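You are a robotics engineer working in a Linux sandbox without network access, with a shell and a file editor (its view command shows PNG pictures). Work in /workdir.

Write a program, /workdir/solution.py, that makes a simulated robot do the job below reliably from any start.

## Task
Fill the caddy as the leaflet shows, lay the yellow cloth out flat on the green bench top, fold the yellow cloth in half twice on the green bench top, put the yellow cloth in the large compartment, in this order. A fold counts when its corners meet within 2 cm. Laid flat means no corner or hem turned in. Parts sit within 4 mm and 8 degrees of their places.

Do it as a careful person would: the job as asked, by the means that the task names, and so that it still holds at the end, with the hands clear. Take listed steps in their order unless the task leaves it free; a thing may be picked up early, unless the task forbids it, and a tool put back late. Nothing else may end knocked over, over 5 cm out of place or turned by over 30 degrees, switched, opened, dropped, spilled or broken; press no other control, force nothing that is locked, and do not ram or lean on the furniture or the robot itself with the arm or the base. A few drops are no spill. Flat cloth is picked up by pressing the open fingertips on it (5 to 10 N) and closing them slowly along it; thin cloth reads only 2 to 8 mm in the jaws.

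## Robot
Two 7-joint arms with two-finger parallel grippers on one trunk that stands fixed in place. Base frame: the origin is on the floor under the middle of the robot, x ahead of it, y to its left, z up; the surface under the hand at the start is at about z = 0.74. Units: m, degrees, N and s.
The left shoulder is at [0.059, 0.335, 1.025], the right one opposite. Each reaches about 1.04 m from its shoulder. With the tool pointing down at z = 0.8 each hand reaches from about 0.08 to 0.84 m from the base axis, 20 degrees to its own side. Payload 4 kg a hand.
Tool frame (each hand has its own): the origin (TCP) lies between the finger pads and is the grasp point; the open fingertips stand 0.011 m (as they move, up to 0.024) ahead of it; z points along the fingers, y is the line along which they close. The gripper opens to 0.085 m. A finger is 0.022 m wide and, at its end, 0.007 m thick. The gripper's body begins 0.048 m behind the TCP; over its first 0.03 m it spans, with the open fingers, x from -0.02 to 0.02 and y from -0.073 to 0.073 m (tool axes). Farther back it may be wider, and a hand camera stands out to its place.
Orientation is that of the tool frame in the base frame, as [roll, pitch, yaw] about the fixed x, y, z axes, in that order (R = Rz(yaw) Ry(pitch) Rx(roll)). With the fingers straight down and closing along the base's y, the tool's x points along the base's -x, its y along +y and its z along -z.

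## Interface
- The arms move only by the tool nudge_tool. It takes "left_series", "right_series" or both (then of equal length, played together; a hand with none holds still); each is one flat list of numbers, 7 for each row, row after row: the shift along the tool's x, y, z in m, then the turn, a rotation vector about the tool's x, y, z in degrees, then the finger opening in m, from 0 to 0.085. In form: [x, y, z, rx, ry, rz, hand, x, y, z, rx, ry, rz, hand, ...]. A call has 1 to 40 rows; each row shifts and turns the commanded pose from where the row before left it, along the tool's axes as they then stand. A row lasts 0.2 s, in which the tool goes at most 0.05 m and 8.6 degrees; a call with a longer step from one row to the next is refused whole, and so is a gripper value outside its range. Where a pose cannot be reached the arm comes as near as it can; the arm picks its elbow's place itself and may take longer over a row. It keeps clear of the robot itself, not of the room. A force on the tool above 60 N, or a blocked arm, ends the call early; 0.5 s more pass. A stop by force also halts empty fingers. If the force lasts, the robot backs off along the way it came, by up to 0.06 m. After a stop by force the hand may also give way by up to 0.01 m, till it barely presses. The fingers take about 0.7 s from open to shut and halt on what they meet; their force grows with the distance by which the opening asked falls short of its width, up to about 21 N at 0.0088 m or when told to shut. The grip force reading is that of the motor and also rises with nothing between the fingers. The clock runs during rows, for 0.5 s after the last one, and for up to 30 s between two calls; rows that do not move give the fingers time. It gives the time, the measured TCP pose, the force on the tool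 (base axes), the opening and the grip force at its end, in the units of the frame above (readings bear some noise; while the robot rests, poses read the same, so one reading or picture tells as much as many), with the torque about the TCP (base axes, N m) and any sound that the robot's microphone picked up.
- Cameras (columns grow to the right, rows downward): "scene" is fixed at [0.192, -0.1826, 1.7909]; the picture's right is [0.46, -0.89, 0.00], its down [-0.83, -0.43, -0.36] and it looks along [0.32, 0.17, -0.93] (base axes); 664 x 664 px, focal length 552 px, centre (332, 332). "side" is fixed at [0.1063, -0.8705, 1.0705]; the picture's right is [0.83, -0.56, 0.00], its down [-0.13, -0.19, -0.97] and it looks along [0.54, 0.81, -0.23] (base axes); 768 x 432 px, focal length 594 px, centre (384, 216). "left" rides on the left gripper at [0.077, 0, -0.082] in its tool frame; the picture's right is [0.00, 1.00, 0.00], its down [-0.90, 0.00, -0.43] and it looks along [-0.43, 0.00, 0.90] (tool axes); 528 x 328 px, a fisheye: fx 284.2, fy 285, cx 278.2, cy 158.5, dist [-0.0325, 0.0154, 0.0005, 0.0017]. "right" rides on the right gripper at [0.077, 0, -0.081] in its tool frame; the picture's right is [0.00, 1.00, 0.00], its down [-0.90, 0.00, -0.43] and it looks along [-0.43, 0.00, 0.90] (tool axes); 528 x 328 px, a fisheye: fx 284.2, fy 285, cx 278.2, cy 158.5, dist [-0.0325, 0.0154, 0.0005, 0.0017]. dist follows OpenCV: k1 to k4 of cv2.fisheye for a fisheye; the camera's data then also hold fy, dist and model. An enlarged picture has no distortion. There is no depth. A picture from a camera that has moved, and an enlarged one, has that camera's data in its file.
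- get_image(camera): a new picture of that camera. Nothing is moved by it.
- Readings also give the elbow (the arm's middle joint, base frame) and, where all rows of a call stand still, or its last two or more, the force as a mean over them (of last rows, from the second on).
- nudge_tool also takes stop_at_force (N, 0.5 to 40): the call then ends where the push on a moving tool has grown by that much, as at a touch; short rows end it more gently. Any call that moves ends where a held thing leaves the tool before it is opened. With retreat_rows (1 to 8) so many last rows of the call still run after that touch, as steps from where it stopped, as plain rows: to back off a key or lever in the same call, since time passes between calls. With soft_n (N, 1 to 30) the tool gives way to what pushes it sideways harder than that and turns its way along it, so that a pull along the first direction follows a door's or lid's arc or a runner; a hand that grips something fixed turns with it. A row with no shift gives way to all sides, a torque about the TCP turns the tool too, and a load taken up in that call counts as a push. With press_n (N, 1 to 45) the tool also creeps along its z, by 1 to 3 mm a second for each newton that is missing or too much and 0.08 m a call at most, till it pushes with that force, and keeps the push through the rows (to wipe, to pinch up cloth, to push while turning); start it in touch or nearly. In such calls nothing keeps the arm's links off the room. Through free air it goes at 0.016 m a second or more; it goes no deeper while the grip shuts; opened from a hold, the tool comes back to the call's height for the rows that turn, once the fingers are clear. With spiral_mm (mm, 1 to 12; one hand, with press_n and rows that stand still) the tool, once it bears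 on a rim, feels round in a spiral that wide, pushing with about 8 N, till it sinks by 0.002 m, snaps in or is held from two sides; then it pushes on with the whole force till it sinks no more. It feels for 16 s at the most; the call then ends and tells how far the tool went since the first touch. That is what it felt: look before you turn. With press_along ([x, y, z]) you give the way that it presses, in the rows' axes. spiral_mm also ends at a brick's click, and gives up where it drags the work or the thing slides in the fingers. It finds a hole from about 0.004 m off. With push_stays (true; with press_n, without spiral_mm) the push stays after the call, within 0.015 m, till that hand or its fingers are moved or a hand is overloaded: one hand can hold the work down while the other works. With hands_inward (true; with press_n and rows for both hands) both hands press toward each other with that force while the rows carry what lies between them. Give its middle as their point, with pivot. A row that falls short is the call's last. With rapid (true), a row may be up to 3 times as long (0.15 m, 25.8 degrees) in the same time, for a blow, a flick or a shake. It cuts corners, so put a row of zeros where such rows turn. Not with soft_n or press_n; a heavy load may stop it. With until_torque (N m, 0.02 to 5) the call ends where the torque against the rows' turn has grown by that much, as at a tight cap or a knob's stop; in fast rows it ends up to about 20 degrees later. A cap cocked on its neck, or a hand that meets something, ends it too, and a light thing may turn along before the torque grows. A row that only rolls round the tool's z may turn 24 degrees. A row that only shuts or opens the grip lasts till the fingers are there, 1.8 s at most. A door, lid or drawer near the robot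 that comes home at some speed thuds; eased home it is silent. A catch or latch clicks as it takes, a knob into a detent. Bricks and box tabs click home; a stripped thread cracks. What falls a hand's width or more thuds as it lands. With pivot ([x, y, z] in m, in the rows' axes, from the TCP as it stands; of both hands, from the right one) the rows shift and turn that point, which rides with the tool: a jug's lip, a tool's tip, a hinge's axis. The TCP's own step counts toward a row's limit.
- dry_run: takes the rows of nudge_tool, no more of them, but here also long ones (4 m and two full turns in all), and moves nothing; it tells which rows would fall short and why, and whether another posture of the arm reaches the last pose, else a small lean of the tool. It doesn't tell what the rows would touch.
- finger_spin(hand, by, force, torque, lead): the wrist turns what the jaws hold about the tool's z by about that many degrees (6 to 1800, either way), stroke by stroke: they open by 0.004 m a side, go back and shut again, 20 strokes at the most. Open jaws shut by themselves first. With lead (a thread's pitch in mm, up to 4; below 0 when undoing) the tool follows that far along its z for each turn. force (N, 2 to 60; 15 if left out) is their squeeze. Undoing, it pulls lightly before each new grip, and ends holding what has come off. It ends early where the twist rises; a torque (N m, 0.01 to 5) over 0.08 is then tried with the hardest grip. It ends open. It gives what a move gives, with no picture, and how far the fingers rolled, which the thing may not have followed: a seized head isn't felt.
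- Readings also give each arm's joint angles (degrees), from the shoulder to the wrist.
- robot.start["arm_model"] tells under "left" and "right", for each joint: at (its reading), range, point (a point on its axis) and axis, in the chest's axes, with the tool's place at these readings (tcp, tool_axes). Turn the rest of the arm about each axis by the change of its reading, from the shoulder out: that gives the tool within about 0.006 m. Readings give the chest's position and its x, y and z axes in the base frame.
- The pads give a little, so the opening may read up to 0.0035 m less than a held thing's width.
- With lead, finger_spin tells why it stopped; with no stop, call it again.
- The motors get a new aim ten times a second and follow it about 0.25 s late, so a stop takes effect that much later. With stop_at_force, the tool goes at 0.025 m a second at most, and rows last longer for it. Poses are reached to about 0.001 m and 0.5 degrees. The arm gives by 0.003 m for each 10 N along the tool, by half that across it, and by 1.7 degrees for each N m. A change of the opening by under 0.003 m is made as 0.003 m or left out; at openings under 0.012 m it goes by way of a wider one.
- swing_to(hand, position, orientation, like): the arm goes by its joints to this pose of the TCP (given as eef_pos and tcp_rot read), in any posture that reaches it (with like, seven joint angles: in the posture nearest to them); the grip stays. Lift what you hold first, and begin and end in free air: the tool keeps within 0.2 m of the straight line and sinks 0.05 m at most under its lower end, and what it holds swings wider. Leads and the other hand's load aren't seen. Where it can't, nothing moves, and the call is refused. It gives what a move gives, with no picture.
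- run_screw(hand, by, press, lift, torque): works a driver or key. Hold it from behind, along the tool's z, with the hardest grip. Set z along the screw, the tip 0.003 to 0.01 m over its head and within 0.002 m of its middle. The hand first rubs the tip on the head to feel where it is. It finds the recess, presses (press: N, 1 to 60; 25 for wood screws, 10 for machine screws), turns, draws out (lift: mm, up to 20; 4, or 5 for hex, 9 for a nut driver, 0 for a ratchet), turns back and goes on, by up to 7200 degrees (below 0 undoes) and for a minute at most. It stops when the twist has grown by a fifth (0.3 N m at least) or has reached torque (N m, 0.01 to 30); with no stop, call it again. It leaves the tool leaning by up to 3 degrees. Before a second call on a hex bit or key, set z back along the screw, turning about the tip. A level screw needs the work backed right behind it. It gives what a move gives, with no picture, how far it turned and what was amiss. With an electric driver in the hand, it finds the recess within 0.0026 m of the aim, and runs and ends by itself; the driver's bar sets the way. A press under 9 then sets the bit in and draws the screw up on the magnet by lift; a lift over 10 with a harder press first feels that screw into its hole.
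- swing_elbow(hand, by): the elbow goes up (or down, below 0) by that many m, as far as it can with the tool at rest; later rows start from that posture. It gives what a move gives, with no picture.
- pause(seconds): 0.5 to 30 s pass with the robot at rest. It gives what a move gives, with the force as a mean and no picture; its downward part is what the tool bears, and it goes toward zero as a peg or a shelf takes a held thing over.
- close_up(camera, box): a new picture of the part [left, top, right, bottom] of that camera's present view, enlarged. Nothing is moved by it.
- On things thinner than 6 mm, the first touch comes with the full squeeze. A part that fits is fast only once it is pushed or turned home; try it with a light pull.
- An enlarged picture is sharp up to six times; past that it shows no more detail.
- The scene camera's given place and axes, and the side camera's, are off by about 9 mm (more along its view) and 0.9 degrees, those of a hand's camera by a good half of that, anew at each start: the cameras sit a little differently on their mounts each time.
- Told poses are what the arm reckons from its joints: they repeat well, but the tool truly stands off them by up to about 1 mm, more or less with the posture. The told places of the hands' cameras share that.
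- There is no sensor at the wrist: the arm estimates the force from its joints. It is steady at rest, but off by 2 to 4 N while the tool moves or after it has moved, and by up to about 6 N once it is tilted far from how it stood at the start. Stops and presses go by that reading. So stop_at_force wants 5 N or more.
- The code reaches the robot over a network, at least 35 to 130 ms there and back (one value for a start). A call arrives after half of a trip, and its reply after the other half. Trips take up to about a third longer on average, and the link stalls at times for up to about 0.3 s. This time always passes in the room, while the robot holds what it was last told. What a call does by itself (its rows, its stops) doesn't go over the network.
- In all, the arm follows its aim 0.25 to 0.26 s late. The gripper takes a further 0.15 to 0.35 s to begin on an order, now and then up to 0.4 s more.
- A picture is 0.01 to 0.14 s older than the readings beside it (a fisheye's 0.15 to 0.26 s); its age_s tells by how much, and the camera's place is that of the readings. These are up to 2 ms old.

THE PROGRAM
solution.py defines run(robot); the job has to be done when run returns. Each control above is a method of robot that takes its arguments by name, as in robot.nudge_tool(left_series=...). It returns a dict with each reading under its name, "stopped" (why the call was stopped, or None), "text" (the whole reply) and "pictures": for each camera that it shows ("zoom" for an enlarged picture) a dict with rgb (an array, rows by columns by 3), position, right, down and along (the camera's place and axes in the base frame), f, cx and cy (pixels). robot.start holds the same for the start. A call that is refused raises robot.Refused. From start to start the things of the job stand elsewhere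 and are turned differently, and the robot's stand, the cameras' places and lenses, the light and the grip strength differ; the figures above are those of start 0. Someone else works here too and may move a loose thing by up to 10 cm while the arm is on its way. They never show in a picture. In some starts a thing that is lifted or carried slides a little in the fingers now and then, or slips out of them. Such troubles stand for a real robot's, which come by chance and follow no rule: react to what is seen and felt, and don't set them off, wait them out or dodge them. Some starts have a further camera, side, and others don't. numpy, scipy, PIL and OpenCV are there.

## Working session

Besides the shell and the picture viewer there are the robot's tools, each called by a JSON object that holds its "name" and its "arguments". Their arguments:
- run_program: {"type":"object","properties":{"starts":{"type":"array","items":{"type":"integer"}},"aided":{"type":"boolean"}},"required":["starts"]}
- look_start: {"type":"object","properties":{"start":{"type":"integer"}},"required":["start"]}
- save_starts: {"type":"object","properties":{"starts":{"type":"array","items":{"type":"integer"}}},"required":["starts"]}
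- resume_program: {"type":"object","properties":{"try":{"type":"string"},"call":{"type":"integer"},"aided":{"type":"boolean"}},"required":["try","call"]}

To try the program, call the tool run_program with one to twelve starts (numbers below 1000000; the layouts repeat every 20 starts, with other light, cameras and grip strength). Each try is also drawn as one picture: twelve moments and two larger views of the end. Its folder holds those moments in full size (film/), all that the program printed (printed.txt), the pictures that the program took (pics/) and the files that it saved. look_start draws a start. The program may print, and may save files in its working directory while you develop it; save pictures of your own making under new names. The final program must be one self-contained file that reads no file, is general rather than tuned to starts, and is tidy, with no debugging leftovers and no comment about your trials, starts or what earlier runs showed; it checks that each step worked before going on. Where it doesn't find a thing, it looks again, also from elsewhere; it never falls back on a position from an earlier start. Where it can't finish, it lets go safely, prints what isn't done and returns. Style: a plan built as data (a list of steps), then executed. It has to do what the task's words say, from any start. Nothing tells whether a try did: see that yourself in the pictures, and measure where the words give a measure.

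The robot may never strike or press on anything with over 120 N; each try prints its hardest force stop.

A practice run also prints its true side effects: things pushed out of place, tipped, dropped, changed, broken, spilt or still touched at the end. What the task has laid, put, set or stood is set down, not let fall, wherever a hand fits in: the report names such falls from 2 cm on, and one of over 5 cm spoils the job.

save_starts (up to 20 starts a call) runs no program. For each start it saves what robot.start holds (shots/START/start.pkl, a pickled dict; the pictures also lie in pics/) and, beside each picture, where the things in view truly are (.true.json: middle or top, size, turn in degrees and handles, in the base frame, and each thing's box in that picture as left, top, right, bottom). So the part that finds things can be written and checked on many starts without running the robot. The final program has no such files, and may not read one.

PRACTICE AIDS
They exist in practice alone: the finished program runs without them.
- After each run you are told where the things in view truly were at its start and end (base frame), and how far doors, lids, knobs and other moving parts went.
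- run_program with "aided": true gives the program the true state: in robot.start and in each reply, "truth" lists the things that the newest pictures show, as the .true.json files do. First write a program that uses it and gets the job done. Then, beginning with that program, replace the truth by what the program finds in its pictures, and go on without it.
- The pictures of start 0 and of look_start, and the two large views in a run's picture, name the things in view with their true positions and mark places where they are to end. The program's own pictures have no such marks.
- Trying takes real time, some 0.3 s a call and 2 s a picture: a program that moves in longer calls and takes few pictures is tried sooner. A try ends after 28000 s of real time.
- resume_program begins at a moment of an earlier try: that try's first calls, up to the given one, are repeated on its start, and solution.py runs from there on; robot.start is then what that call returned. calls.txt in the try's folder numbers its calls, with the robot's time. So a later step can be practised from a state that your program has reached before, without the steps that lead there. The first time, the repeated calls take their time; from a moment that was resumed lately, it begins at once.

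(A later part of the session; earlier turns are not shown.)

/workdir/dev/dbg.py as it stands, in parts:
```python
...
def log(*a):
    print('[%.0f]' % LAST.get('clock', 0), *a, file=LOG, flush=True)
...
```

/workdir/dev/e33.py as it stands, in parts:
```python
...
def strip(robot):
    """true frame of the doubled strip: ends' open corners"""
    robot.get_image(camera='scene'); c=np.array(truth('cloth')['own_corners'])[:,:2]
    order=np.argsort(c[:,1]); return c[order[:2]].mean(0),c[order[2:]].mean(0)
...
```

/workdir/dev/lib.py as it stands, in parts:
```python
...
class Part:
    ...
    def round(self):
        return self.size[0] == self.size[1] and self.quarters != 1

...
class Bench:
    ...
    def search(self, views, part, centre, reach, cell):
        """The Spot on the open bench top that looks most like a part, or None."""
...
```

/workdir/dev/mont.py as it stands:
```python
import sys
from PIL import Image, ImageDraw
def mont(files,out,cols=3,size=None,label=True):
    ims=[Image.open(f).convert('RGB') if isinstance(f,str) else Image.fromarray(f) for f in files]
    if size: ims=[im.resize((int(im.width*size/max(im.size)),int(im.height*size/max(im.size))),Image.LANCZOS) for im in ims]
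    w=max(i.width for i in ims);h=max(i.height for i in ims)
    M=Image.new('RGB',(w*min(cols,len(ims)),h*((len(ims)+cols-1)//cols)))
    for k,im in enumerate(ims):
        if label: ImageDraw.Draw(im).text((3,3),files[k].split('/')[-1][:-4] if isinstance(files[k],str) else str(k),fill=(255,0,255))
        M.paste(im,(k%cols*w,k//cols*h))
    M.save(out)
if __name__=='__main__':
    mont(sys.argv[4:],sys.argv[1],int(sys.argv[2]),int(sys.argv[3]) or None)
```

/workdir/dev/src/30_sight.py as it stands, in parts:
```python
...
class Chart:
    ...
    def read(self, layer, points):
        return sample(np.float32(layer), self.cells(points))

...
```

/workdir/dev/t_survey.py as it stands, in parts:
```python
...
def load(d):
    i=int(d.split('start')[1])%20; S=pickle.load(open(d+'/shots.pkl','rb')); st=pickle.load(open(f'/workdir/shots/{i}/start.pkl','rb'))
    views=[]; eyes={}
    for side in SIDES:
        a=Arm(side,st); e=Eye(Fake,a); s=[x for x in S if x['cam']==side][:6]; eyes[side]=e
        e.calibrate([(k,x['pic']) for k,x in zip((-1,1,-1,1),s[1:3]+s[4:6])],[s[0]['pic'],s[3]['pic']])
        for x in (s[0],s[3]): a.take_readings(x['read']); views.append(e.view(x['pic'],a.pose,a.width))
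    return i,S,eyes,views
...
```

View /workdir/my/a.png

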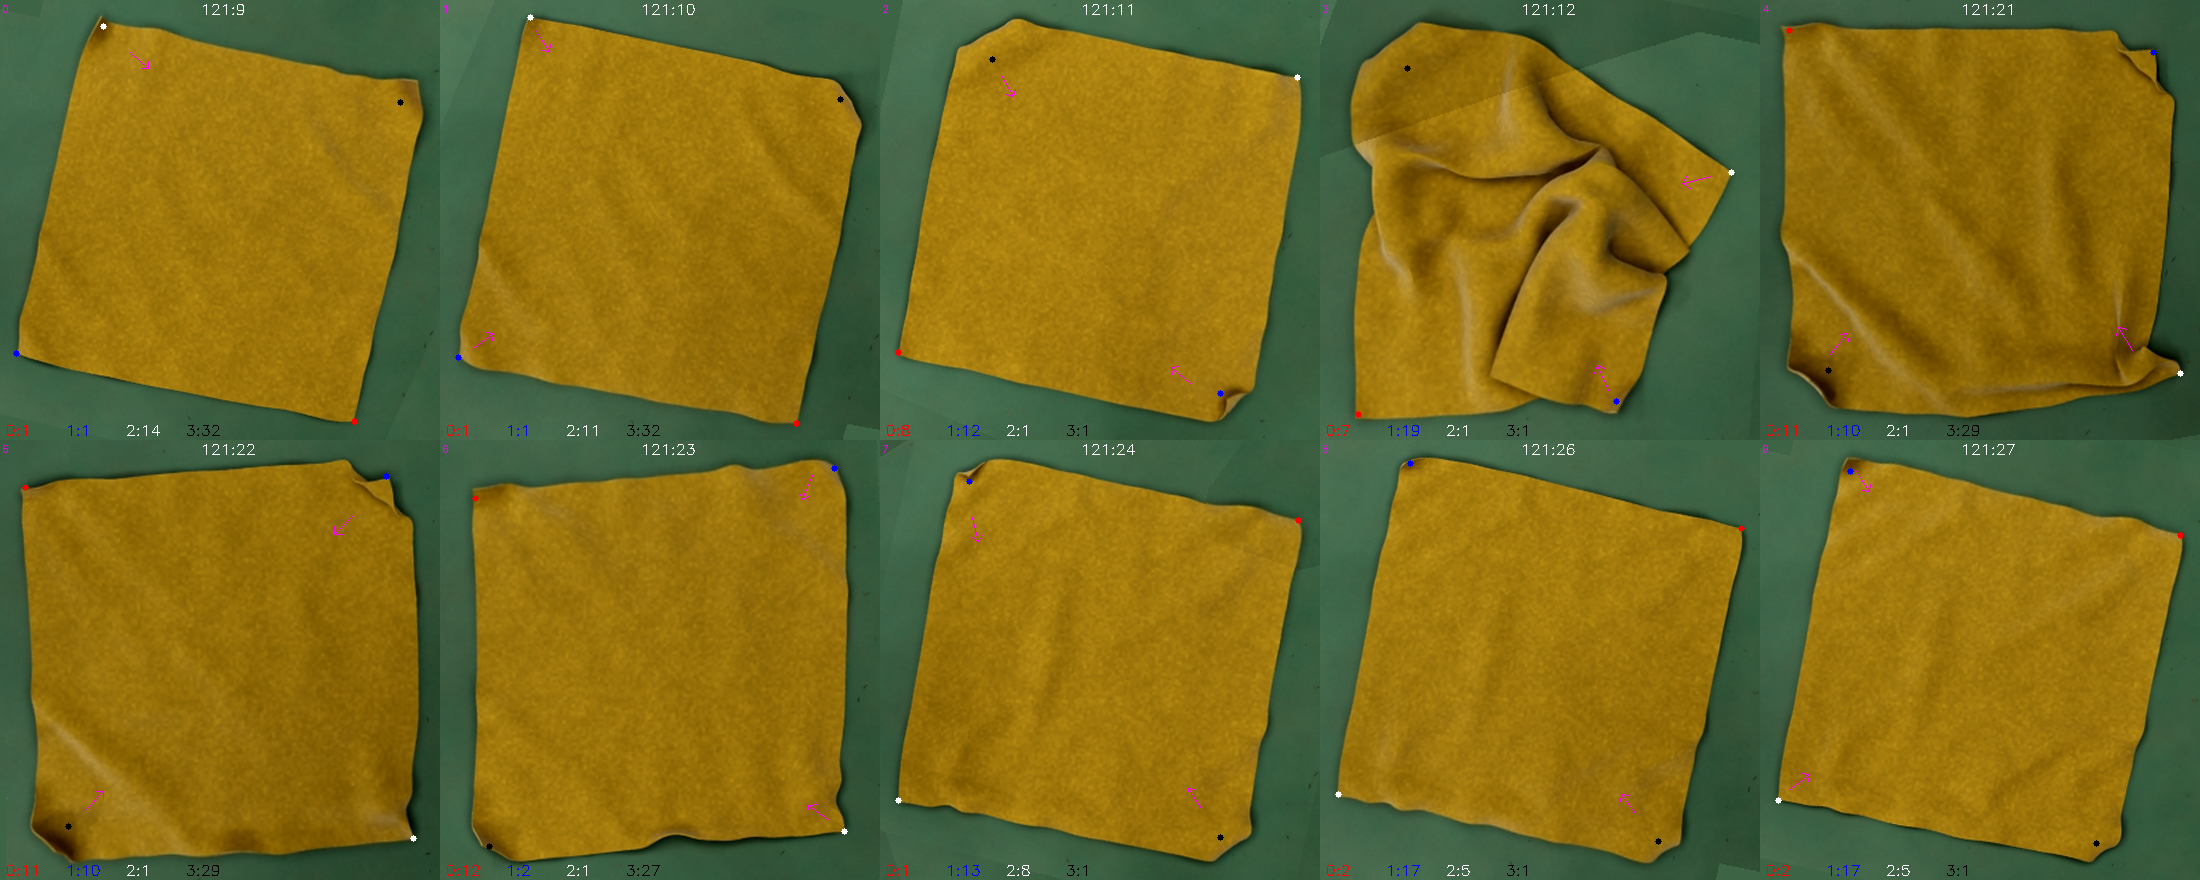

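```bash
cd /workdir/dev; cat > hist.py <<'E'
import pickle,sys,glob,re,numpy as np
for d in sorted(glob.glob('/workdir/runs/'+sys.argv[1])):
    S,M=pickle.load(open(d+'/sheets.pkl','rb')); print('==',d[14:])
    L=open(d+'/log.txt').read().split('\n'); acts={}; k=-1
    for l in L:
        m=re.match(r'\[\d+\] SEE (\d+)',l)
        if m: k=int(m.group(1)); acts[k]=''
        elif k>=0:
            for w in ('pair','toss','wipe','fetch','fold 1','fold 2','MISHAP','SPOILT',' hem'):
                if re.match(r'\[\d+\] '+w,l) or (w==' hem' and l.endswith(w)): acts[k]+=w.strip()[:6]+' '
            m=re.search(r'face (-?1)',l)
            if m: acts[k]+='f'+m.group(1)+' '
    for i,s in enumerate(S):
        t=s['truth']
        if not t: continue
        c=np.array(t['own_corners']); mv=[m for m in M if m[0]>=s['n'] and (i+1==len(S) or m[0]<S[i+1]['n'])]
        at=[]
        for m in mv[:1]:
            for p,inw in m[1]:
                dd=np.linalg.norm(c[:,:2]-(p-0.034*inw),axis=1); at.append(str(np.argmin(dd))+('' if dd.min()<0.012 else '~') if dd.min()<0.06 else '?')
        face='A' if np.sum(c[:,0]*np.roll(c[:,1],-1)-c[:,1]*np.roll(c[:,0],-1))>0 else 'B'
        print('%2d %.2f %s z %-14s %s %s'%(i,t['lies_open'],face,' '.join('%2d'%round((v[2]-.74)*1000) for v in c),acts.get(i,''),','.join(at)))
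E
python3 hist.py '120_start12[0-3]' | paste - - | column -t -s$'\t' | head -80
```

```text
bash: column: command not found
```

```bash
cd /workdir/dev; python3 hist.py '120_start11*' > /tmp/h.txt; pr -3 -t -w 190 /tmp/h.txt | expand | cut -c1-190
```

```text
== 120_start112                                                13 0.27 A z  1  2  1 14    f1  ?                                6 0.38 B z  2  1 13  2    pair f-1  3,2
 0 0.24 A z  1  3  9  2    toss f-1 MISHAP  1                  14 0.27 A z 20 20 18 21    SPOILT                               7 0.51 A z 13 14  6  1    pair hem f-1  3,0~
 1 0.25 A z  1  1  6  2    toss f-1  3~                        15 0.27 A z 20 20 18 21    fetch f-1  ?                         8 0.43 A z 14  3  9 14    pair f-1  1~,2
 2 0.39 B z  1  2  3  3    pair f-1  3~,2                      16 0.16 B z  1  9  4  3    toss f-1 MISHAP  0                   9 0.81 B z  1 18 19 10    pair f-1  0,3
 3 0.88 A z  7  3  5  2    pair f-1  0,1                       17 0.17 B z  1  8  4  3    toss f-1  ?                         10 0.95 A z 16  1 10  1    wipe  3~,1
 4 0.98 B z  1 12  1  3    wipe  1~,0~                         18 0.16 A z  5  1 16 10    toss f-1 MISHAP  ?                  11 0.96 A z 15  1 11  1    wipe  1,3~
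 5 0.99 B z  1 15  1  3    fold 1 f1  ?,?                      19 0.17 A z  5  1 15  9    toss f-1  ?                         12 0.97 A z 16  1 11  1    pair f-1  1~,2
 6 0.52 B z  2  1  8  6    fold 2 f1  ?                        20 0.24 B z  1 16 12 26    toss f-1 MISHAP  0                  13 0.89 B z  1 13 21 10    wipe  3~,1
 7 0.37 B z  1 13  1  1    SPOILT                              21 0.24 B z  1 13 12 26    toss f-1 MISHAP  0                  14 0.53 B z  1 10  8 12    pair f-1 MISHAP  0,2
 8 0.37 B z  1 13  1  1    pair f-1  ?,1                       22 0.24 B z  1 15 12 26    toss f-1 MISHAP  0                  15 0.55 B z  1 10  4 14    toss f-1  3
 9 0.66 A z  5 14 12  3    pair f-1  1,?                       23 0.24 B z  1 15 12 26    toss f-1 MISHAP  0                  16 0.55 B z  7  1 10 11    toss f-1  1~
10 0.78 B z  1 20  1  2    pair f-1  0,3                       24 0.24 B z  1 15 12 26    toss f-1 MISHAP  0                  17 0.67 B z 14  7  1 16    pair hem f-1  1~,0
11 0.98 A z 17  1  1 18    wipe  3~,0~                         25 0.24 B z  1 15 12 26    toss f-1 MISHAP  0                  18 0.82 A z  3 13  1  1    pair f-1  0~,1~
12 0.99 A z 14  1  1 14    wipe  1~                            26 0.24 B z  1 15 11 26    toss f-1 MISHAP  0                  19 0.78 B z 13 13  7 16    pair f-1  1~,0
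13 0.99 A z 15  1  1 14    fold 1 f1  ?,?                      27 0.24 B z  1 17 11 26    toss f-1  0                         20 0.81 A z  2 26  1  1    pair f-1  0~,1~
14 0.51 A z 18 10  1 16    fold 2 f1  ?                        28 0.42 A z 19  6  1 11    pair hem f-1  3,1~                  21 0.86 B z  4 18  5 16    wipe  3,0~
15 0.25 B z  1  1  5  2    SPOILT                              29 0.46 B z 14  1 13  2    pair f1  2,0                        22 0.88 B z  6 18  5 11    pair f-1  3,2
16 0.25 B z  1  1  5  2    toss f-1  ?                         == 120_start115                                                23 0.96 A z  2  1  8  4    wipe  3~,1~
17 0.47 B z  1  1  1 19    pair f-1  1,0                        0 0.22 B z  1  2 27  1    toss f-1  1~                        24 0.93 A z  1  1  5  1    wipe  1~
18 0.76 A z 18 16  1 20    pair hem f-1  2~,?                   1 0.27 B z  5 23  1  2    toss f-1  3                         25 0.94 A z  6  1  5  1    pair hem f-1  2,3~
19 0.68 B z  4 10  5 36    pair f-1  2~,1~                      2 0.49 A z  1  4  1 11    pair f1 MISHAP  1~,2                == 120_start117
20 0.94 A z 13 18  5 21    wipe  2~                             3 0.83 A z 11  1 10 12    pair f-1  1~,2                       0 0.24 A z  1  3  9  2    toss f-1  1
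21 0.95 A z 13 18  6 21    wipe  1~,3~                          4 0.82 B z  1 13 14  5    pair hem f-1  2,1~                   1 0.43 A z  3  1  8  1    pair f-1  1~,2~
22 0.93 A z 14  9  6 15    pair f-1  3,0                        5 0.71 A z  9  1 43  8    pair f-1  3,0                        2 0.61 B z 20  1  1  3    pair f-1 MISHAP  ?,3
23 0.98 B z  1 10  1  2    pair f-1  0,3                        6 0.96 B z  1 10  6 16    wipe  3~,1~                          3 0.59 B z 19  1  1  1    pair f-1  2~,1~
24 0.98 A z 10  6  5 13    wipe  3~,1~                          7 0.98 B z  1  1  6 14    fold 1 f1  ?,?                       4 0.90 A z 16  7  8  3    pair f-1  3,0
25 0.98 A z  9  3  6 18    fold 1 f1  ?,?                       8 0.51 B z  7  5  1 15    fold 2 f1  ?                         5 0.97 B z  7  4 11  9    wipe  3~
== 120_start113                                                 9 0.27 A z  1  1  3 12    SPOILT                               6 0.98 B z  6  7 11 10    wipe  1~
 0 0.24 A z  1  3  9  2    toss f-1  2                         10 0.27 A z  1  1  3 12    toss f-1  ?                          7 0.98 B z  6  9 11 10    fold 1 f1  ?,?
 1 0.45 A z  1  2 22  1    toss f-1 MISHAP  0                  11 0.35 A z  1  1  2  7    pair f-1  2,?                        8 0.51 B z  1  1  1 13    fold 2 f1  ?
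 2 0.45 A z  1  2 22  1    toss f-1  0                         12 0.57 B z  1 31  7  6    pair f-1  ?,?                        9 0.25 B z  3  5  4 19    f1  ?
 3 0.48 A z 12  3 12 19    pair f-1  0,1                       13 0.73 A z  2  1  1  7    pair f-1  1~,2                      10 0.26 B z 10 13 13 27
 4 0.97 B z 13  1 13 18    wipe  1~                            14 0.92 B z  4  6 17 21    pair f-1  0,3~                      == 120_start118
 5 0.98 B z 14  1 13 18    fold 1 f1  ?,?                      15 0.96 A z  1  1  1  7    wipe MISHAP  1~,0~                   0 0.18 B z  3  2  1  1    toss f-1 MISHAP  3~
 6 0.52 B z 11  6  1  1    fold 2 f1  ?                        16 0.96 A z  1  1  1  7    pair f-1  3,0                        1 0.18 B z  6  2  1  1    toss f-1  2
 7 0.26 A z  1 10  4  2    f1  ?                               17 0.95 B z  1 31  6 10    wipe  3~,1~                          2 0.46 A z  1 31  2  1    pair hem f-1 MISHAP  2,3~
 8 0.27 A z  7 15 11 10                                        18 0.98 B z  1 20  6  9    fold 1 f1  ?,?                       3 0.27 A z  1  4  7 28    toss f-1  2~
== 120_start114                                                19 0.51 A z  3  1  1 13    fold 2 f1  ?                         4 0.33 B z 40 14  4  1    toss f-1  2
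 0 0.26 A z  1  2  4  2    toss f-1  3~                        20 0.26 A z  3  3  5 17    SPOILT                               5 0.34 B z  1  1  5  8    pair f-1  2,1~
 1 0.70 B z 15  1  1  2    pair f-1  1,?                       21 0.26 A z  3  3  5 17    toss f-1  ?                          6 0.44 B z 12 12 10  1    pair f-1  3,2
 2 0.76 A z  1 19  1  1    pair f-1  2,3~                      22 0.38 B z  1 24  2  3    pair f-1  3~,?                       7 0.48 B z  2  1  4 13    pair f-1  2,1
 3 0.93 B z  1  1 11  2    pair f-1  1~,0                      23 0.55 B z  1  1 14  8    pair f-1  3,2                        8 0.98 A z  8  8  2  9    wipe  1~,3~
 4 0.94 A z 12  5  1  1    pair f-1  2,3~                      24 0.96 A z  1  4  1 12    wipe  1,3~                           9 0.99 A z  8 17  2 11    wipe  1~
 5 0.93 B z  1  1 24  2    pair f-1  1~,0                      25 0.92 A z  1  2  1  8    pair f-1  2,3                       10 0.99 A z  8 17  3 11    wipe  1~
 6 0.96 A z 14  3  1  7    wipe  1~,3~                         == 120_start116                                                11 0.99 A z  8 17  2 11    pair f-1  3,0
 7 0.99 A z 14 28  1  6    wipe  1~,0~                          0 0.24 A z  1  3  9  2    toss f-1  2                         12 0.97 B z  1  1  1  1    wipe  1~,0~
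 8 0.99 A z 12 27  1  7    wipe  1~                             1 0.51 B z  1  1  1  1    toss f-1  0                         13 0.98 B z  1  1  1  1    fold 1 f1  ?,?
 9 1.00 A z 13 27  1  7    pair f-1  3,0                        2 0.39 B z  6  1 24  4    toss f-1  2~                        14 0.51 B z 13 12  1  2    fold 2 f1  ?
10 0.98 B z  1  1  8 16    wipe  3~,1~                          3 0.47 B z  8  1  7  1    pair hem f-1  0,?                   15 0.26 A z  1  1  6  7    f1  ?
11 1.00 B z  1  1  8  7    fold 1 f1  ?,?                       4 0.33 A z 14  2  1  7    pair f-1  0~,1                      16 0.27 A z  7  7 13 15
12 0.51 B z 12 11  1 11    fold 2 f1  ?                         5 0.50 A z  7 12 11  1    toss f-1  2                         == 120_start119
```

```bash
cd /workdir; grep -H -B2 "left the tool" runs/120_*/log.txt | grep -v "^--" | cut -c15-150 | grep -B2 "left the tool" | grep -v "^--" | grep -E "lifted|left the|taut|wipe|laid" | head -90; grep -E "^53[5-9]|^54[0-5]" runs/120_start121/calls.txt | cut -c1-200
```

```text
113/log.txt:[102]   ! 59 nudge_tool stopped in row 17 (right hand): the held thing left the tool; the commanded pose is now the measured
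114/log.txt-[648] wipe [('left', 0, [0.646, 0.249]), ('right', 0, [0.428, 0.081])]
114/log.txt:[666]   ! 260 nudge_tool stopped in row 2 (left hand): the held thing left the tool; the commanded pose is now the measured 
114/log.txt-[1362]   lifted [0.0] [0.0] [0.0]
114/log.txt:[1364]   ! 495 nudge_tool stopped in row 1 (left hand): the held thing left the tool; the commanded pose is now the measured
115/log.txt-[1446] wipe [('right', 0, [0.467, -0.057]), ('left', 0, [0.671, 0.107])]
115/log.txt:[1465]   ! 509 nudge_tool stopped in row 2 (right hand): the held thing left the tool; the commanded pose is now the measure
116/log.txt-[1467] wipe [('left', 0, [0.57, 0.17])]
116/log.txt:[1478]   ! 520 nudge_tool stopped in row 2 (left hand): the held thing left the tool; the commanded pose is now the measured
118/log.txt-[380]   lifted [0.0016, 0.0038] [0.0016, 0.0019] [0.0016, 0.0019]
118/log.txt:[382]   ! 191 nudge_tool stopped in row 11 (left hand): the held thing left the tool; the commanded pose is now the measured
119/log.txt:[254]   ! 134 nudge_tool stopped in row 11 (right hand): the held thing left the tool; the commanded pose is now the measure
120/log.txt-[536] wipe [('right', 0, [0.447, 0.141])]
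120/log.txt:[553]   ! 250 nudge_tool stopped in row 2 (right hand): the held thing left the tool; the commanded pose is now the measured
120/log.txt-[807] wipe [('left', 10, [0.405, -0.046]), ('right', 0, [0.614, -0.048])]
120/log.txt:[830]   ! 336 nudge_tool stopped in row 2 (left hand): the held thing left the tool; the commanded pose is now the measured 
121/log.txt-[515] wipe [('left', 0, [0.392, 0.27]), ('right', 0, [0.509, 0.042])]
121/log.txt:[532]   ! 234 nudge_tool stopped in row 2 (left hand): the held thing left the tool; the commanded pose is now the measured 
121/log.txt-[777] wipe [('left', 0, [0.428, 0.289]), ('right', 0, [0.558, 0.064])]
121/log.txt:[800]   ! 327 nudge_tool stopped in row 4 (left hand): the held thing left the tool; the commanded pose is now the measured 
121/log.txt-[966]   lifted [0.0085] [0.0079] [0.0079]
121/log.txt:[971]   ! 384 nudge_tool stopped in row 22 (left hand): the held thing left the tool; the commanded pose is now the measured
121/log.txt-[1215] wipe [('right', 0, [0.417, 0.119]), ('left', -10, [0.617, 0.124])]
121/log.txt:[1237]   ! 467 nudge_tool stopped in row 2 (right hand): the held thing left the tool; the commanded pose is now the measure
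121/log.txt-[1246] wipe [('left', 0, [0.563, 0.262]), ('right', 0, [0.388, 0.068])]
121/log.txt:[1266]   ! 477 nudge_tool stopped in row 2 (left hand): the held thing left the tool; the commanded pose is now the measured
121/log.txt-[1438]   lifted [0.0016, 0.0016] [0.0016, 0.0016] [0.0016, 0.0016]
121/log.txt:[1446]   ! 538 nudge_tool stopped in row 8 (right hand): the held thing left the tool; the commanded pose is now the measure
122/log.txt-[768]   lifted [0.0013, 0.0023] [0.0013, 0.0023] [0.0013, 0.0023]
122/log.txt:[772]   ! 309 nudge_tool stopped in row 19 (left hand): the held thing left the tool; the commanded pose is now the measured
535 1437.9 s nudge_tool
536 1442.8 s nudge_tool
537 1443.6 s nudge_tool
538 1445.9 s nudge_tool
539 1446.7 s nudge_tool
540 1450.3 s nudge_tool
541 1452.7 s nudge_tool
542 1454.0 s nudge_tool
543 1458.0 s nudge_tool
544 1462.8 s nudge_tool
545 1467.6 s nudge_tool
```

```bash
cd /workdir/dev; python3 gal2.py 5 120_start114:0,16,18,20,24 120_start121:16,17 120_start118:0 120_start112:0 120_start113:1
```

```text
(no output)
```

View /workdir/my/a.png

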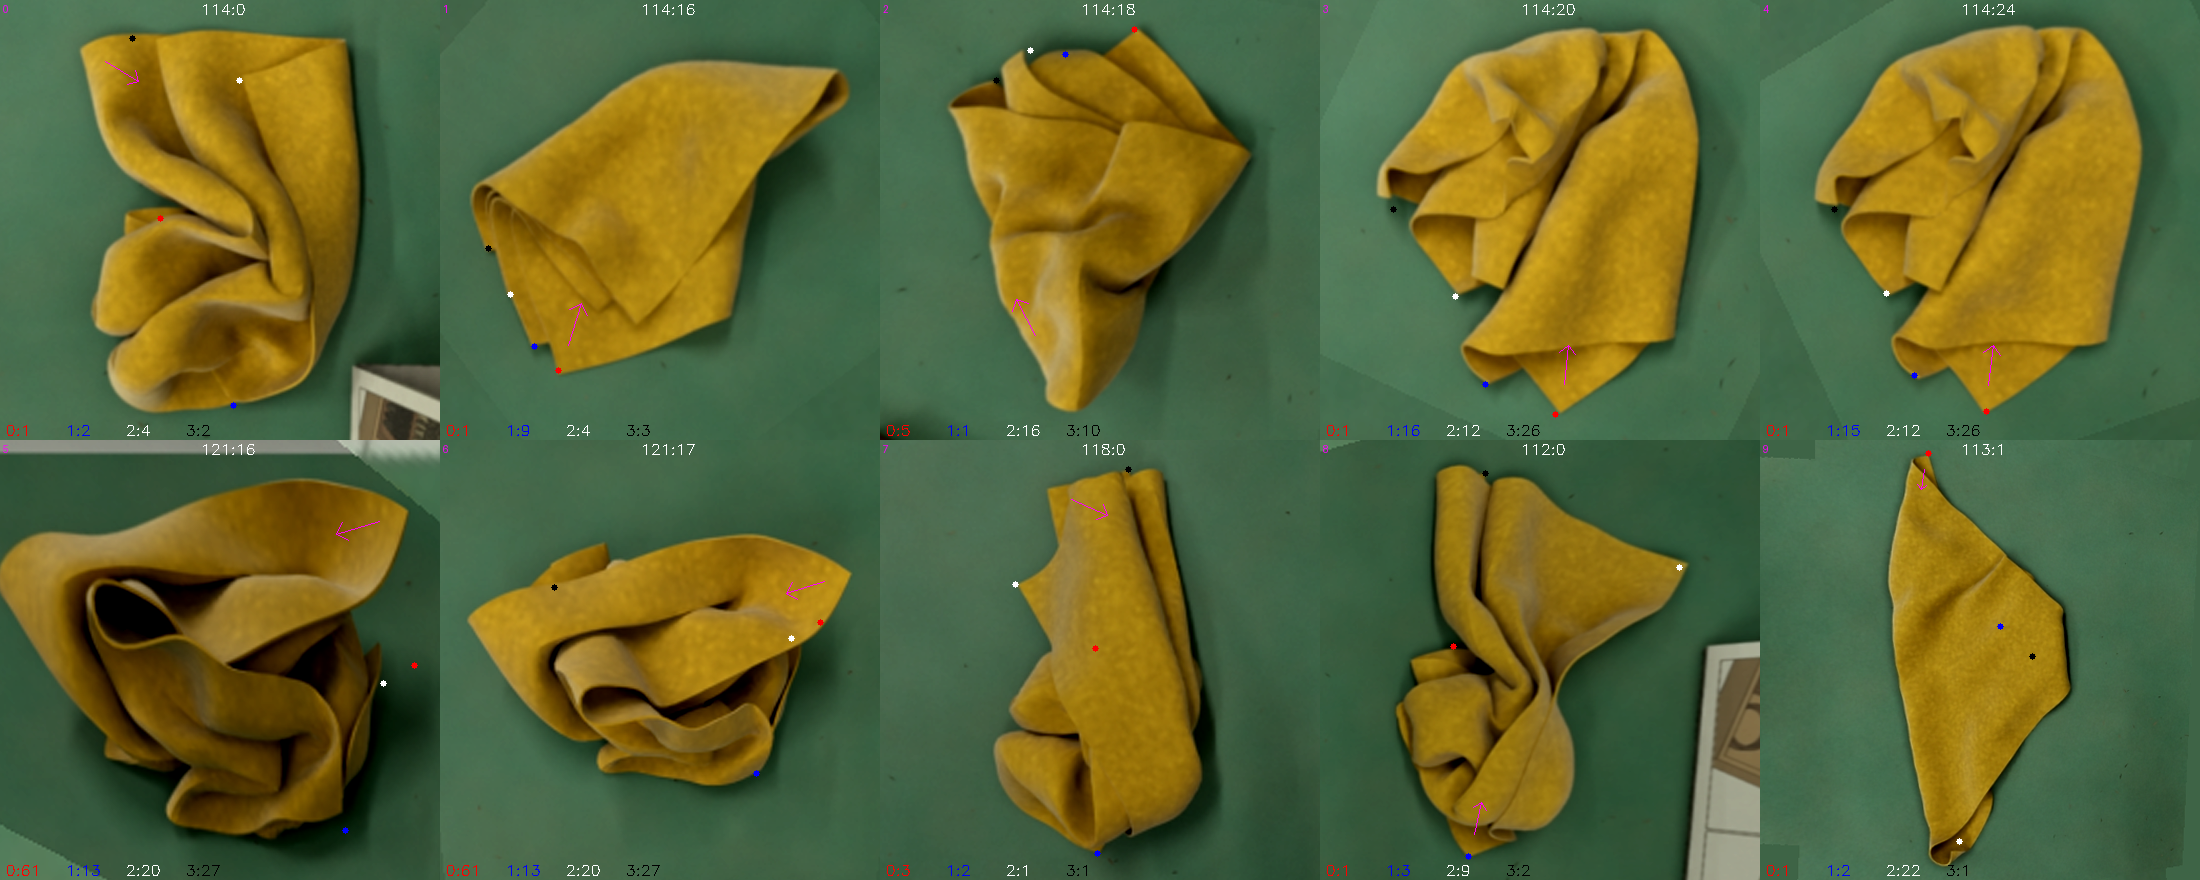

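```bash
cd /workdir/dev; python3 gal2.py 6 120_start116:6,7,8,9,10,12,13,14,17,18,19,20,21,22,23,24,25
```

```text
(no output)
```

View /workdir/my/a.png

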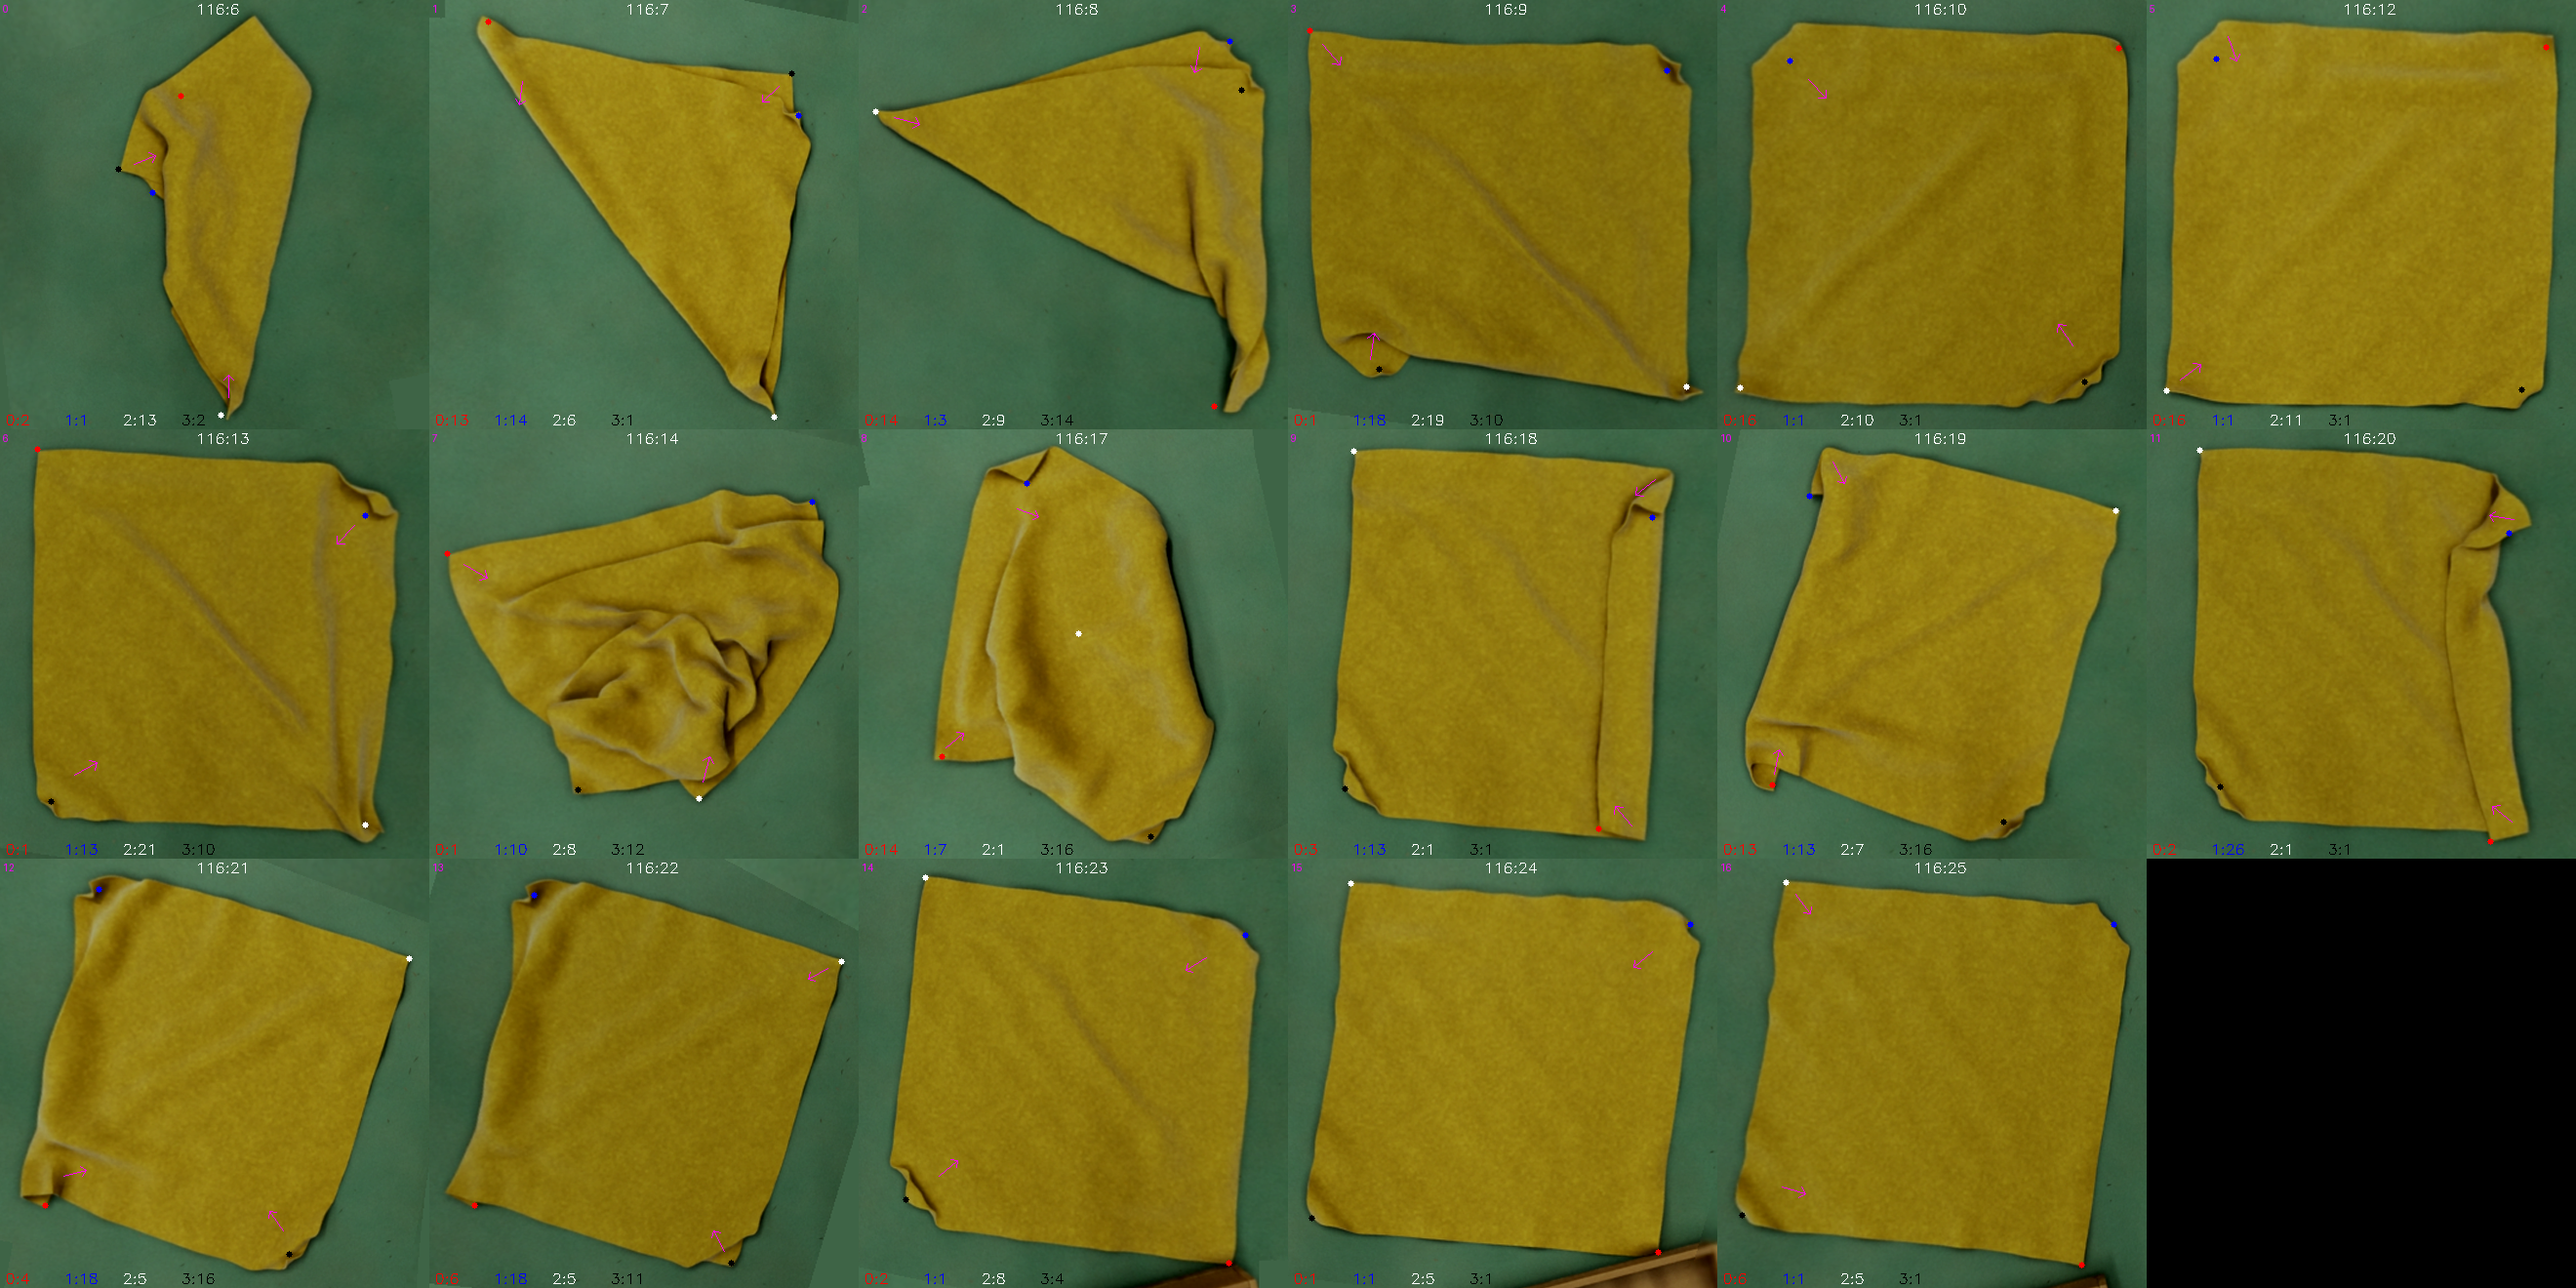

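```bash
cd /workdir
grep -n -A14 "STEP fold the cloth in half [0-9]" runs/120_start122/log.txt | cut -c1-250 | head -70; grep -n -B3 -A3 -E "refused|did not get to" runs/120_start115/log.txt | cut -c1-330; grep -h -E "unreach|blocked|relax" runs/120_*/log.txt | cut -c1-120 | awk '{print $2}' | sort | uniq -c
```

```text
87:[614] STEP fold the cloth in half 261
88-[614] expect 1 [297. 297.] lack 5 fill 0.974
89-[614] fold 1 along last trail -1.0
90-[614] move [('left', -1, 0, [0.429, 0.303]), ('right', -1, 0, [0.411, 0.048])] 0.262 [0.4  0.32] -36 face 1
91-[630]   astray 0
92-[645]   lifted [0.0049, 0.0056] [0.0023, 0.0023] [0.0023, 0.0023]
93-[654]   ! 271 nudge_tool stopped in row 21 (left hand): the arm was blocked (arm near the other arm); the commanded pose is now the measured one {}
94-[654] STOPPED stopped in row 21 (left hand): the arm was blocked (arm near the other arm); the commanded pose is now the measured one [np.float64(0.024), np.float64(0.025)]
95-[664] MISHAP fold the cloth in half the hands did not get through with it
96-[670]   relax left [-10.  18.  50.  96. -14.  73. 132.]
97-[683] SEE 7 cover 0.34 size [310. 112.] lacks [119, 112, 95, 96]  | open 0.35 top 0.774 d 9 276 34 273 268 282
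98-[683] expect 1 [310. 112.] lack 120 fill 0.850
99-[683] SPOILT it does not lie as it should
100-[683] STEP lay the cloth out flat 282
101-[692] SEE 8 cover 0.34 size [310. 112.] lacks [210, 189, 192, 110]  | open 0.35 top 0.774 d 9 276 34 273 268 282
--
159:[1206] STEP fold the cloth in half 445
160-[1206] expect 1 [298. 296.] lack 5 fill 0.973
161-[1206] fold 1 along last trail -1.0
162-[1206] move [('right', 1, 0, [0.385, 0.257]), ('left', 1, 0, [0.447, 0.506])] 0.262 [0.44 0.11] 168 face 1
163-[1219]   astray 0
164-[1232]   lifted [0.0056, 0.0052] [0.0049, 0.0023] [0.0049, 0.0023]
165-[1236] MISHAP fold the cloth in half the fingers did not get hold of it
166-[1251] SEE 21 cover 0.90 size [300. 268.] lacks [29, 29, 24, 9]  | open 0.89 top 0.756 d 290 259 288 259 389 387
167-[1251] expect 1 [300. 268.] lack 30 fill 0.958
168-[1251] SPOILT it does not lie as it should
169-[1251] STEP lay the cloth out flat 460
170-[1259] SEE 22 cover 0.90 size [300. 269.] lacks [30, 27, 24, 7]  | open 0.89 top 0.756 d 290 259 288 259 389 387
171-[1259] wipe [('left', 0, [0.521, 0.48]), ('right', 0, [0.467, 0.249])]
172-[1294] SEE 23 cover 0.93 size [303. 275.] lacks [18, 18, 16, 9]  | open 0.92 top 0.757 d 289 268 289 265 396 390
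173-[1294] wipe [('right', 0, [0.471, 0.25]), ('left', 0, [0.525, 0.47])]
--
186:[1434] STEP fold the cloth in half 517
187-[1434] expect 1 [298. 297.] lack 6 fill 0.970
188-[1434] fold 1 along last trail -1.0
189-[1434] move [('left', -1, 0, [0.43, 0.308]), ('right', -1, 0, [0.412, 0.052])] 0.262 [0.4  0.32] -36 face 1
190-[1450]   astray 0
191-[1463]   lifted [0.0049, 0.0076] [0.0023, 0.0056] [0.0023, 0.0056]
192-[1473] MISHAP fold the cloth in half the fingers did not get hold of it
193-[1487] SEE 28 cover 0.88 size [300. 267.] lacks [40, 27, 24, 8]  | open 0.87 top 0.764 d 280 256 288 247 386 373
194-[1487] expect 1 [300. 267.] lack 41 fill 0.947
195-[1487] SPOILT it does not lie as it should
196-[1487] STEP lay the cloth out flat 532
197-[1492] SEE 29 cover 0.89 size [300. 269.] lacks [40, 25, 27, 8]  | open 0.87 top 0.764 d 280 256 288 247 386 373
198-[1492] pair 0.66 
199-[1492] move [('left', -1, -10, [0.324, 0.305]), ('right', -1, 0, [0.321, 0.065])] 0.24 [0.54 0.17] 180 face -1
200-[1502] Traceback (most recent call last):
63-[437]   taut False 0.186 0.248
64-[446]   laid [0.0024, 0.0017] [-0.  1.  3.] [-1.  2.  3.]
65-[461]   relax right [  7.  30.  83.  97. 149. -80. -29.]
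66:[461] MISHAP a move was refused (it found no way there; nothing moved)
67-[465]   relax right [  7.  30.  83.  97. 149. -80. -29.]
68-[481] SEE 3 cover 0.84 size [294. 288.] lacks [73, 49, 24, 18]  | open 0.83 top 0.769 d 185 270 269 276 386 314
69-[481]   no move for 0.45 -1
--
142-[1040]   relax right [-36.  14.  14.  96.  -3.  71. 121.]
143-[1047] SEE 15 cover 0.98 size [300. 296.] lacks [37, 9, 7, 5]  | open 0.96 top 0.754 d 251 245 285 279 406 338
144-[1047] wipe [('left', 0, [0.66, -0.005]), ('right', -20, [0.455, -0.009])]
145:[1062] MISHAP the right hand did not get to [ 0.448 -0.004  0.825]
146-[1076] SEE 16 cover 0.98 size [299. 295.] lacks [37, 9, 6, 4]  | open 0.96 top 0.754 d 251 245 285 279 406 338
147-[1076] pair 0.64 
148-[1076] move [('left', 1, 0, [0.445, 0.198]), ('right', -1, 0, [0.446, -0.037])] 0.235 [0.68 0.02] 180 face -1
      1 !
      1 STOPPED
     62 relax
```

```bash
cd /workdir/dev; python3 hist.py '120_start12[0-3]' > /tmp/h.txt; pr -3 -t -w 190 /tmp/h.txt | expand | cut -c1-190; grep -h -A2 "fold 1 along" ../runs/120_*/log.txt | grep lifted;  grep -h -A2 "fold 2$" ../runs/120_*/log.txt | grep lifted
```

```text
== 120_start120                                                 6 0.95 B z  1  1 14  2    wipe  3~,1~                          9 0.36 B z  1  4  3  8    pair f-1 MISHAP  0,?
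 0 0.21 A z  1  1 17  1    toss f-1  1~                         7 0.98 B z  1  1 14 19    wipe  3,0~                          10 0.25 B z 21  1  7  8    toss f-1 MISHAP  0~
 1 0.32 B z 12 39  1  3    toss f-1  ?                          8 0.97 B z  1  1 14 33    wipe  3~                            11 0.25 B z  2  1  7  8    toss f-1  0
 2 0.47 A z 12  1  1 11    pair f-1  3,0                        9 0.98 B z  1  1 14 32    wipe  2~                            12 0.40 A z 14 12  1  9    pair f-1  3,0
 3 0.95 B z  1  1  3 25    wipe  3,1~                          10 0.98 B z  1  1 11 32    pair f-1  2,1                       13 0.89 B z  8  1  1 11    wipe  0~,3~
 4 0.98 B z  1  1  3  9    wipe  1~                            11 0.97 A z  8 12  1  1    wipe  3,1~                          14 0.90 B z  1  1  1  8    wipe  1~,3~
 5 0.98 B z  1  1  3  9    pair f-1  0,3                       12 0.59 A z  7 19  1  1    pair f-1 MISHAP  1,2                15 0.93 B z  1  1  1  8    wipe  0~,3~
 6 0.98 A z  4 11  1 10    wipe  3~                            13 0.60 A z  7 18  1  1    toss f-1  0                         16 0.91 B z  5  1  1  8    pair f-1  2,1
 7 0.99 A z  2 11  1 10    fold 1 f1  ?,?                      14 0.43 B z 18 16  1 32    pair hem f1  1~,0                   17 0.97 A z  7 12 15  2    wipe  1~,3~
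 8 0.50 B z  7  1  2 11    fold 2 f1  ?                        15 0.41 B z 24 41  1 21    toss f-1 MISHAP  0                  18 0.53 A z  9 17  2  5    pair f-1  0,1
 9 0.26 B z  1  9  8 15    SPOILT                              16 0.15 B z 61 13 20 27    toss f-1 MISHAP  ?                  19 0.98 B z  4  1  1  8    wipe  1~
10 0.26 B z  1  9  8 15    toss f-1  ?                         17 0.15 B z 61 13 20 27    toss f-1 MISHAP  0~                 20 0.99 B z  5  1  1  8    fold 1 f1 MISHAP  ?,?
11 0.49 B z  1  8  1  1    pair f-1  1,2                       18 0.16 B z  9  8 17 19    toss f-1  3~                        21 0.89 B z  4  1  1  8    SPOILT
12 0.95 B z  1  1 14  1    wipe  3~,1~                         19 0.40 A z  1  5  3 24    pair f-1  0,?                       22 0.89 B z  4  1  1  8    wipe  2~,3~
13 0.96 B z  1  1 12  3    wipe  3~,2~                         20 0.51 A z 26 15  3  7    pair f-1  1,2~                      23 0.92 B z  4  1  1  7    wipe  3~,2~
14 0.97 B z -5  1  5  1    pair f-1  2,1                       21 0.88 B z 11 10  1 29    wipe  3,2~                          24 0.91 B z  4  1  1  7    pair f-1  1,0
15 0.97 A z  4 15 16  7    wipe  1~,2~                         22 0.94 B z 11 10  1 29    wipe  1~,3                          25 0.98 A z  8 12  9  5    wipe  1~,3~
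16 0.98 A z  4 17 12  7    wipe  1~                            23 0.92 B z 12  2  1 27    pair f-1  2,1~                      26 0.98 A z  8 15  9  7    wipe  1~
17 0.98 A z  4 13 12  7    pair f-1  3,0                       24 0.96 A z  1 13  8  1    wipe  1~,3~                         27 0.98 A z  8 15  8  7    fold 1 f1 MISHAP  ?,?
18 0.97 B z  1  1  1 15    wipe  3~,1~                         25 0.98 A z  1 17  5  1    wipe  3~,1~                         28 0.87 A z  5 15  9  7    SPOILT
19 0.98 B z  1  1  1 11    wipe  1~                            26 0.98 A z  2 17  5  1    wipe  3~                            29 0.87 A z  5 15  9  7    pair f-1  2,3
20 0.97 B z  1  1  1 11    fold 1 f1  ?,?                      27 0.97 A z  2 17  5  1    pair f-1 MISHAP  1,2                == 120_start123
21 0.49 A z  9  6  8 13    fold 2 f1  ?                        == 120_start122                                                 0 0.22 A z  1  4 22  2    toss f-1  2~
22 0.26 B z 15 16  9  7    f1  ?                                0 0.22 B z  1  6 13  1    toss f-1  1                          1 0.42 B z  1  1  1  7    pair f-1 MISHAP  3~,2
23 0.26 A z 21 22 15 14                                         1 0.46 B z  3 14  1  8    toss f-1  0~                         2 0.42 B z  1  2  2  7    pair f-1  2~,?
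== 120_start121                                                 2 0.35 B z  1 23  1  3    pair f-1  3,?                        3 0.72 A z  9  2 15  1    pair f-1  3,0
 0 0.18 B z  1  2 13  2    toss f-1  2                          3 0.74 A z  4  4  6  3    pair f1  3,0                         4 0.99 B z  1  1  7 17    wipe  3~,1~
 1 0.46 A z  1  1 17  1    pair f-1  2,3~                       4 0.98 A z  4 11  1  8    wipe  3~,0~                          5 0.99 B z  1  1  7 15    fold 1 f1  ?,?
 2 0.96 B z  1  1  4  2    pair f-1  2,1                        5 0.99 A z  2  8  1  8    wipe  1~                             6 0.51 A z  1  1  2 20    fold 2 f1  ?
 3 0.97 A z 16 14  2  1    wipe  3~,1~                          6 0.99 A z  2 10  1  8    fold 1 f1 MISHAP  ?,?                7 0.26 A z  7  7  4  1    f1  ?
 4 0.90 A z 17 17  2  1    pair f-1  1,2                        7 0.35 A z  1  1  1  1    SPOILT                               8 0.27 A z 14 13 12  7
 5 0.95 B z  1  1 14  2    pair f-1 MISHAP  1,0                 8 0.35 A z  1  1  1  1    pair hem f-1  ?,?
```

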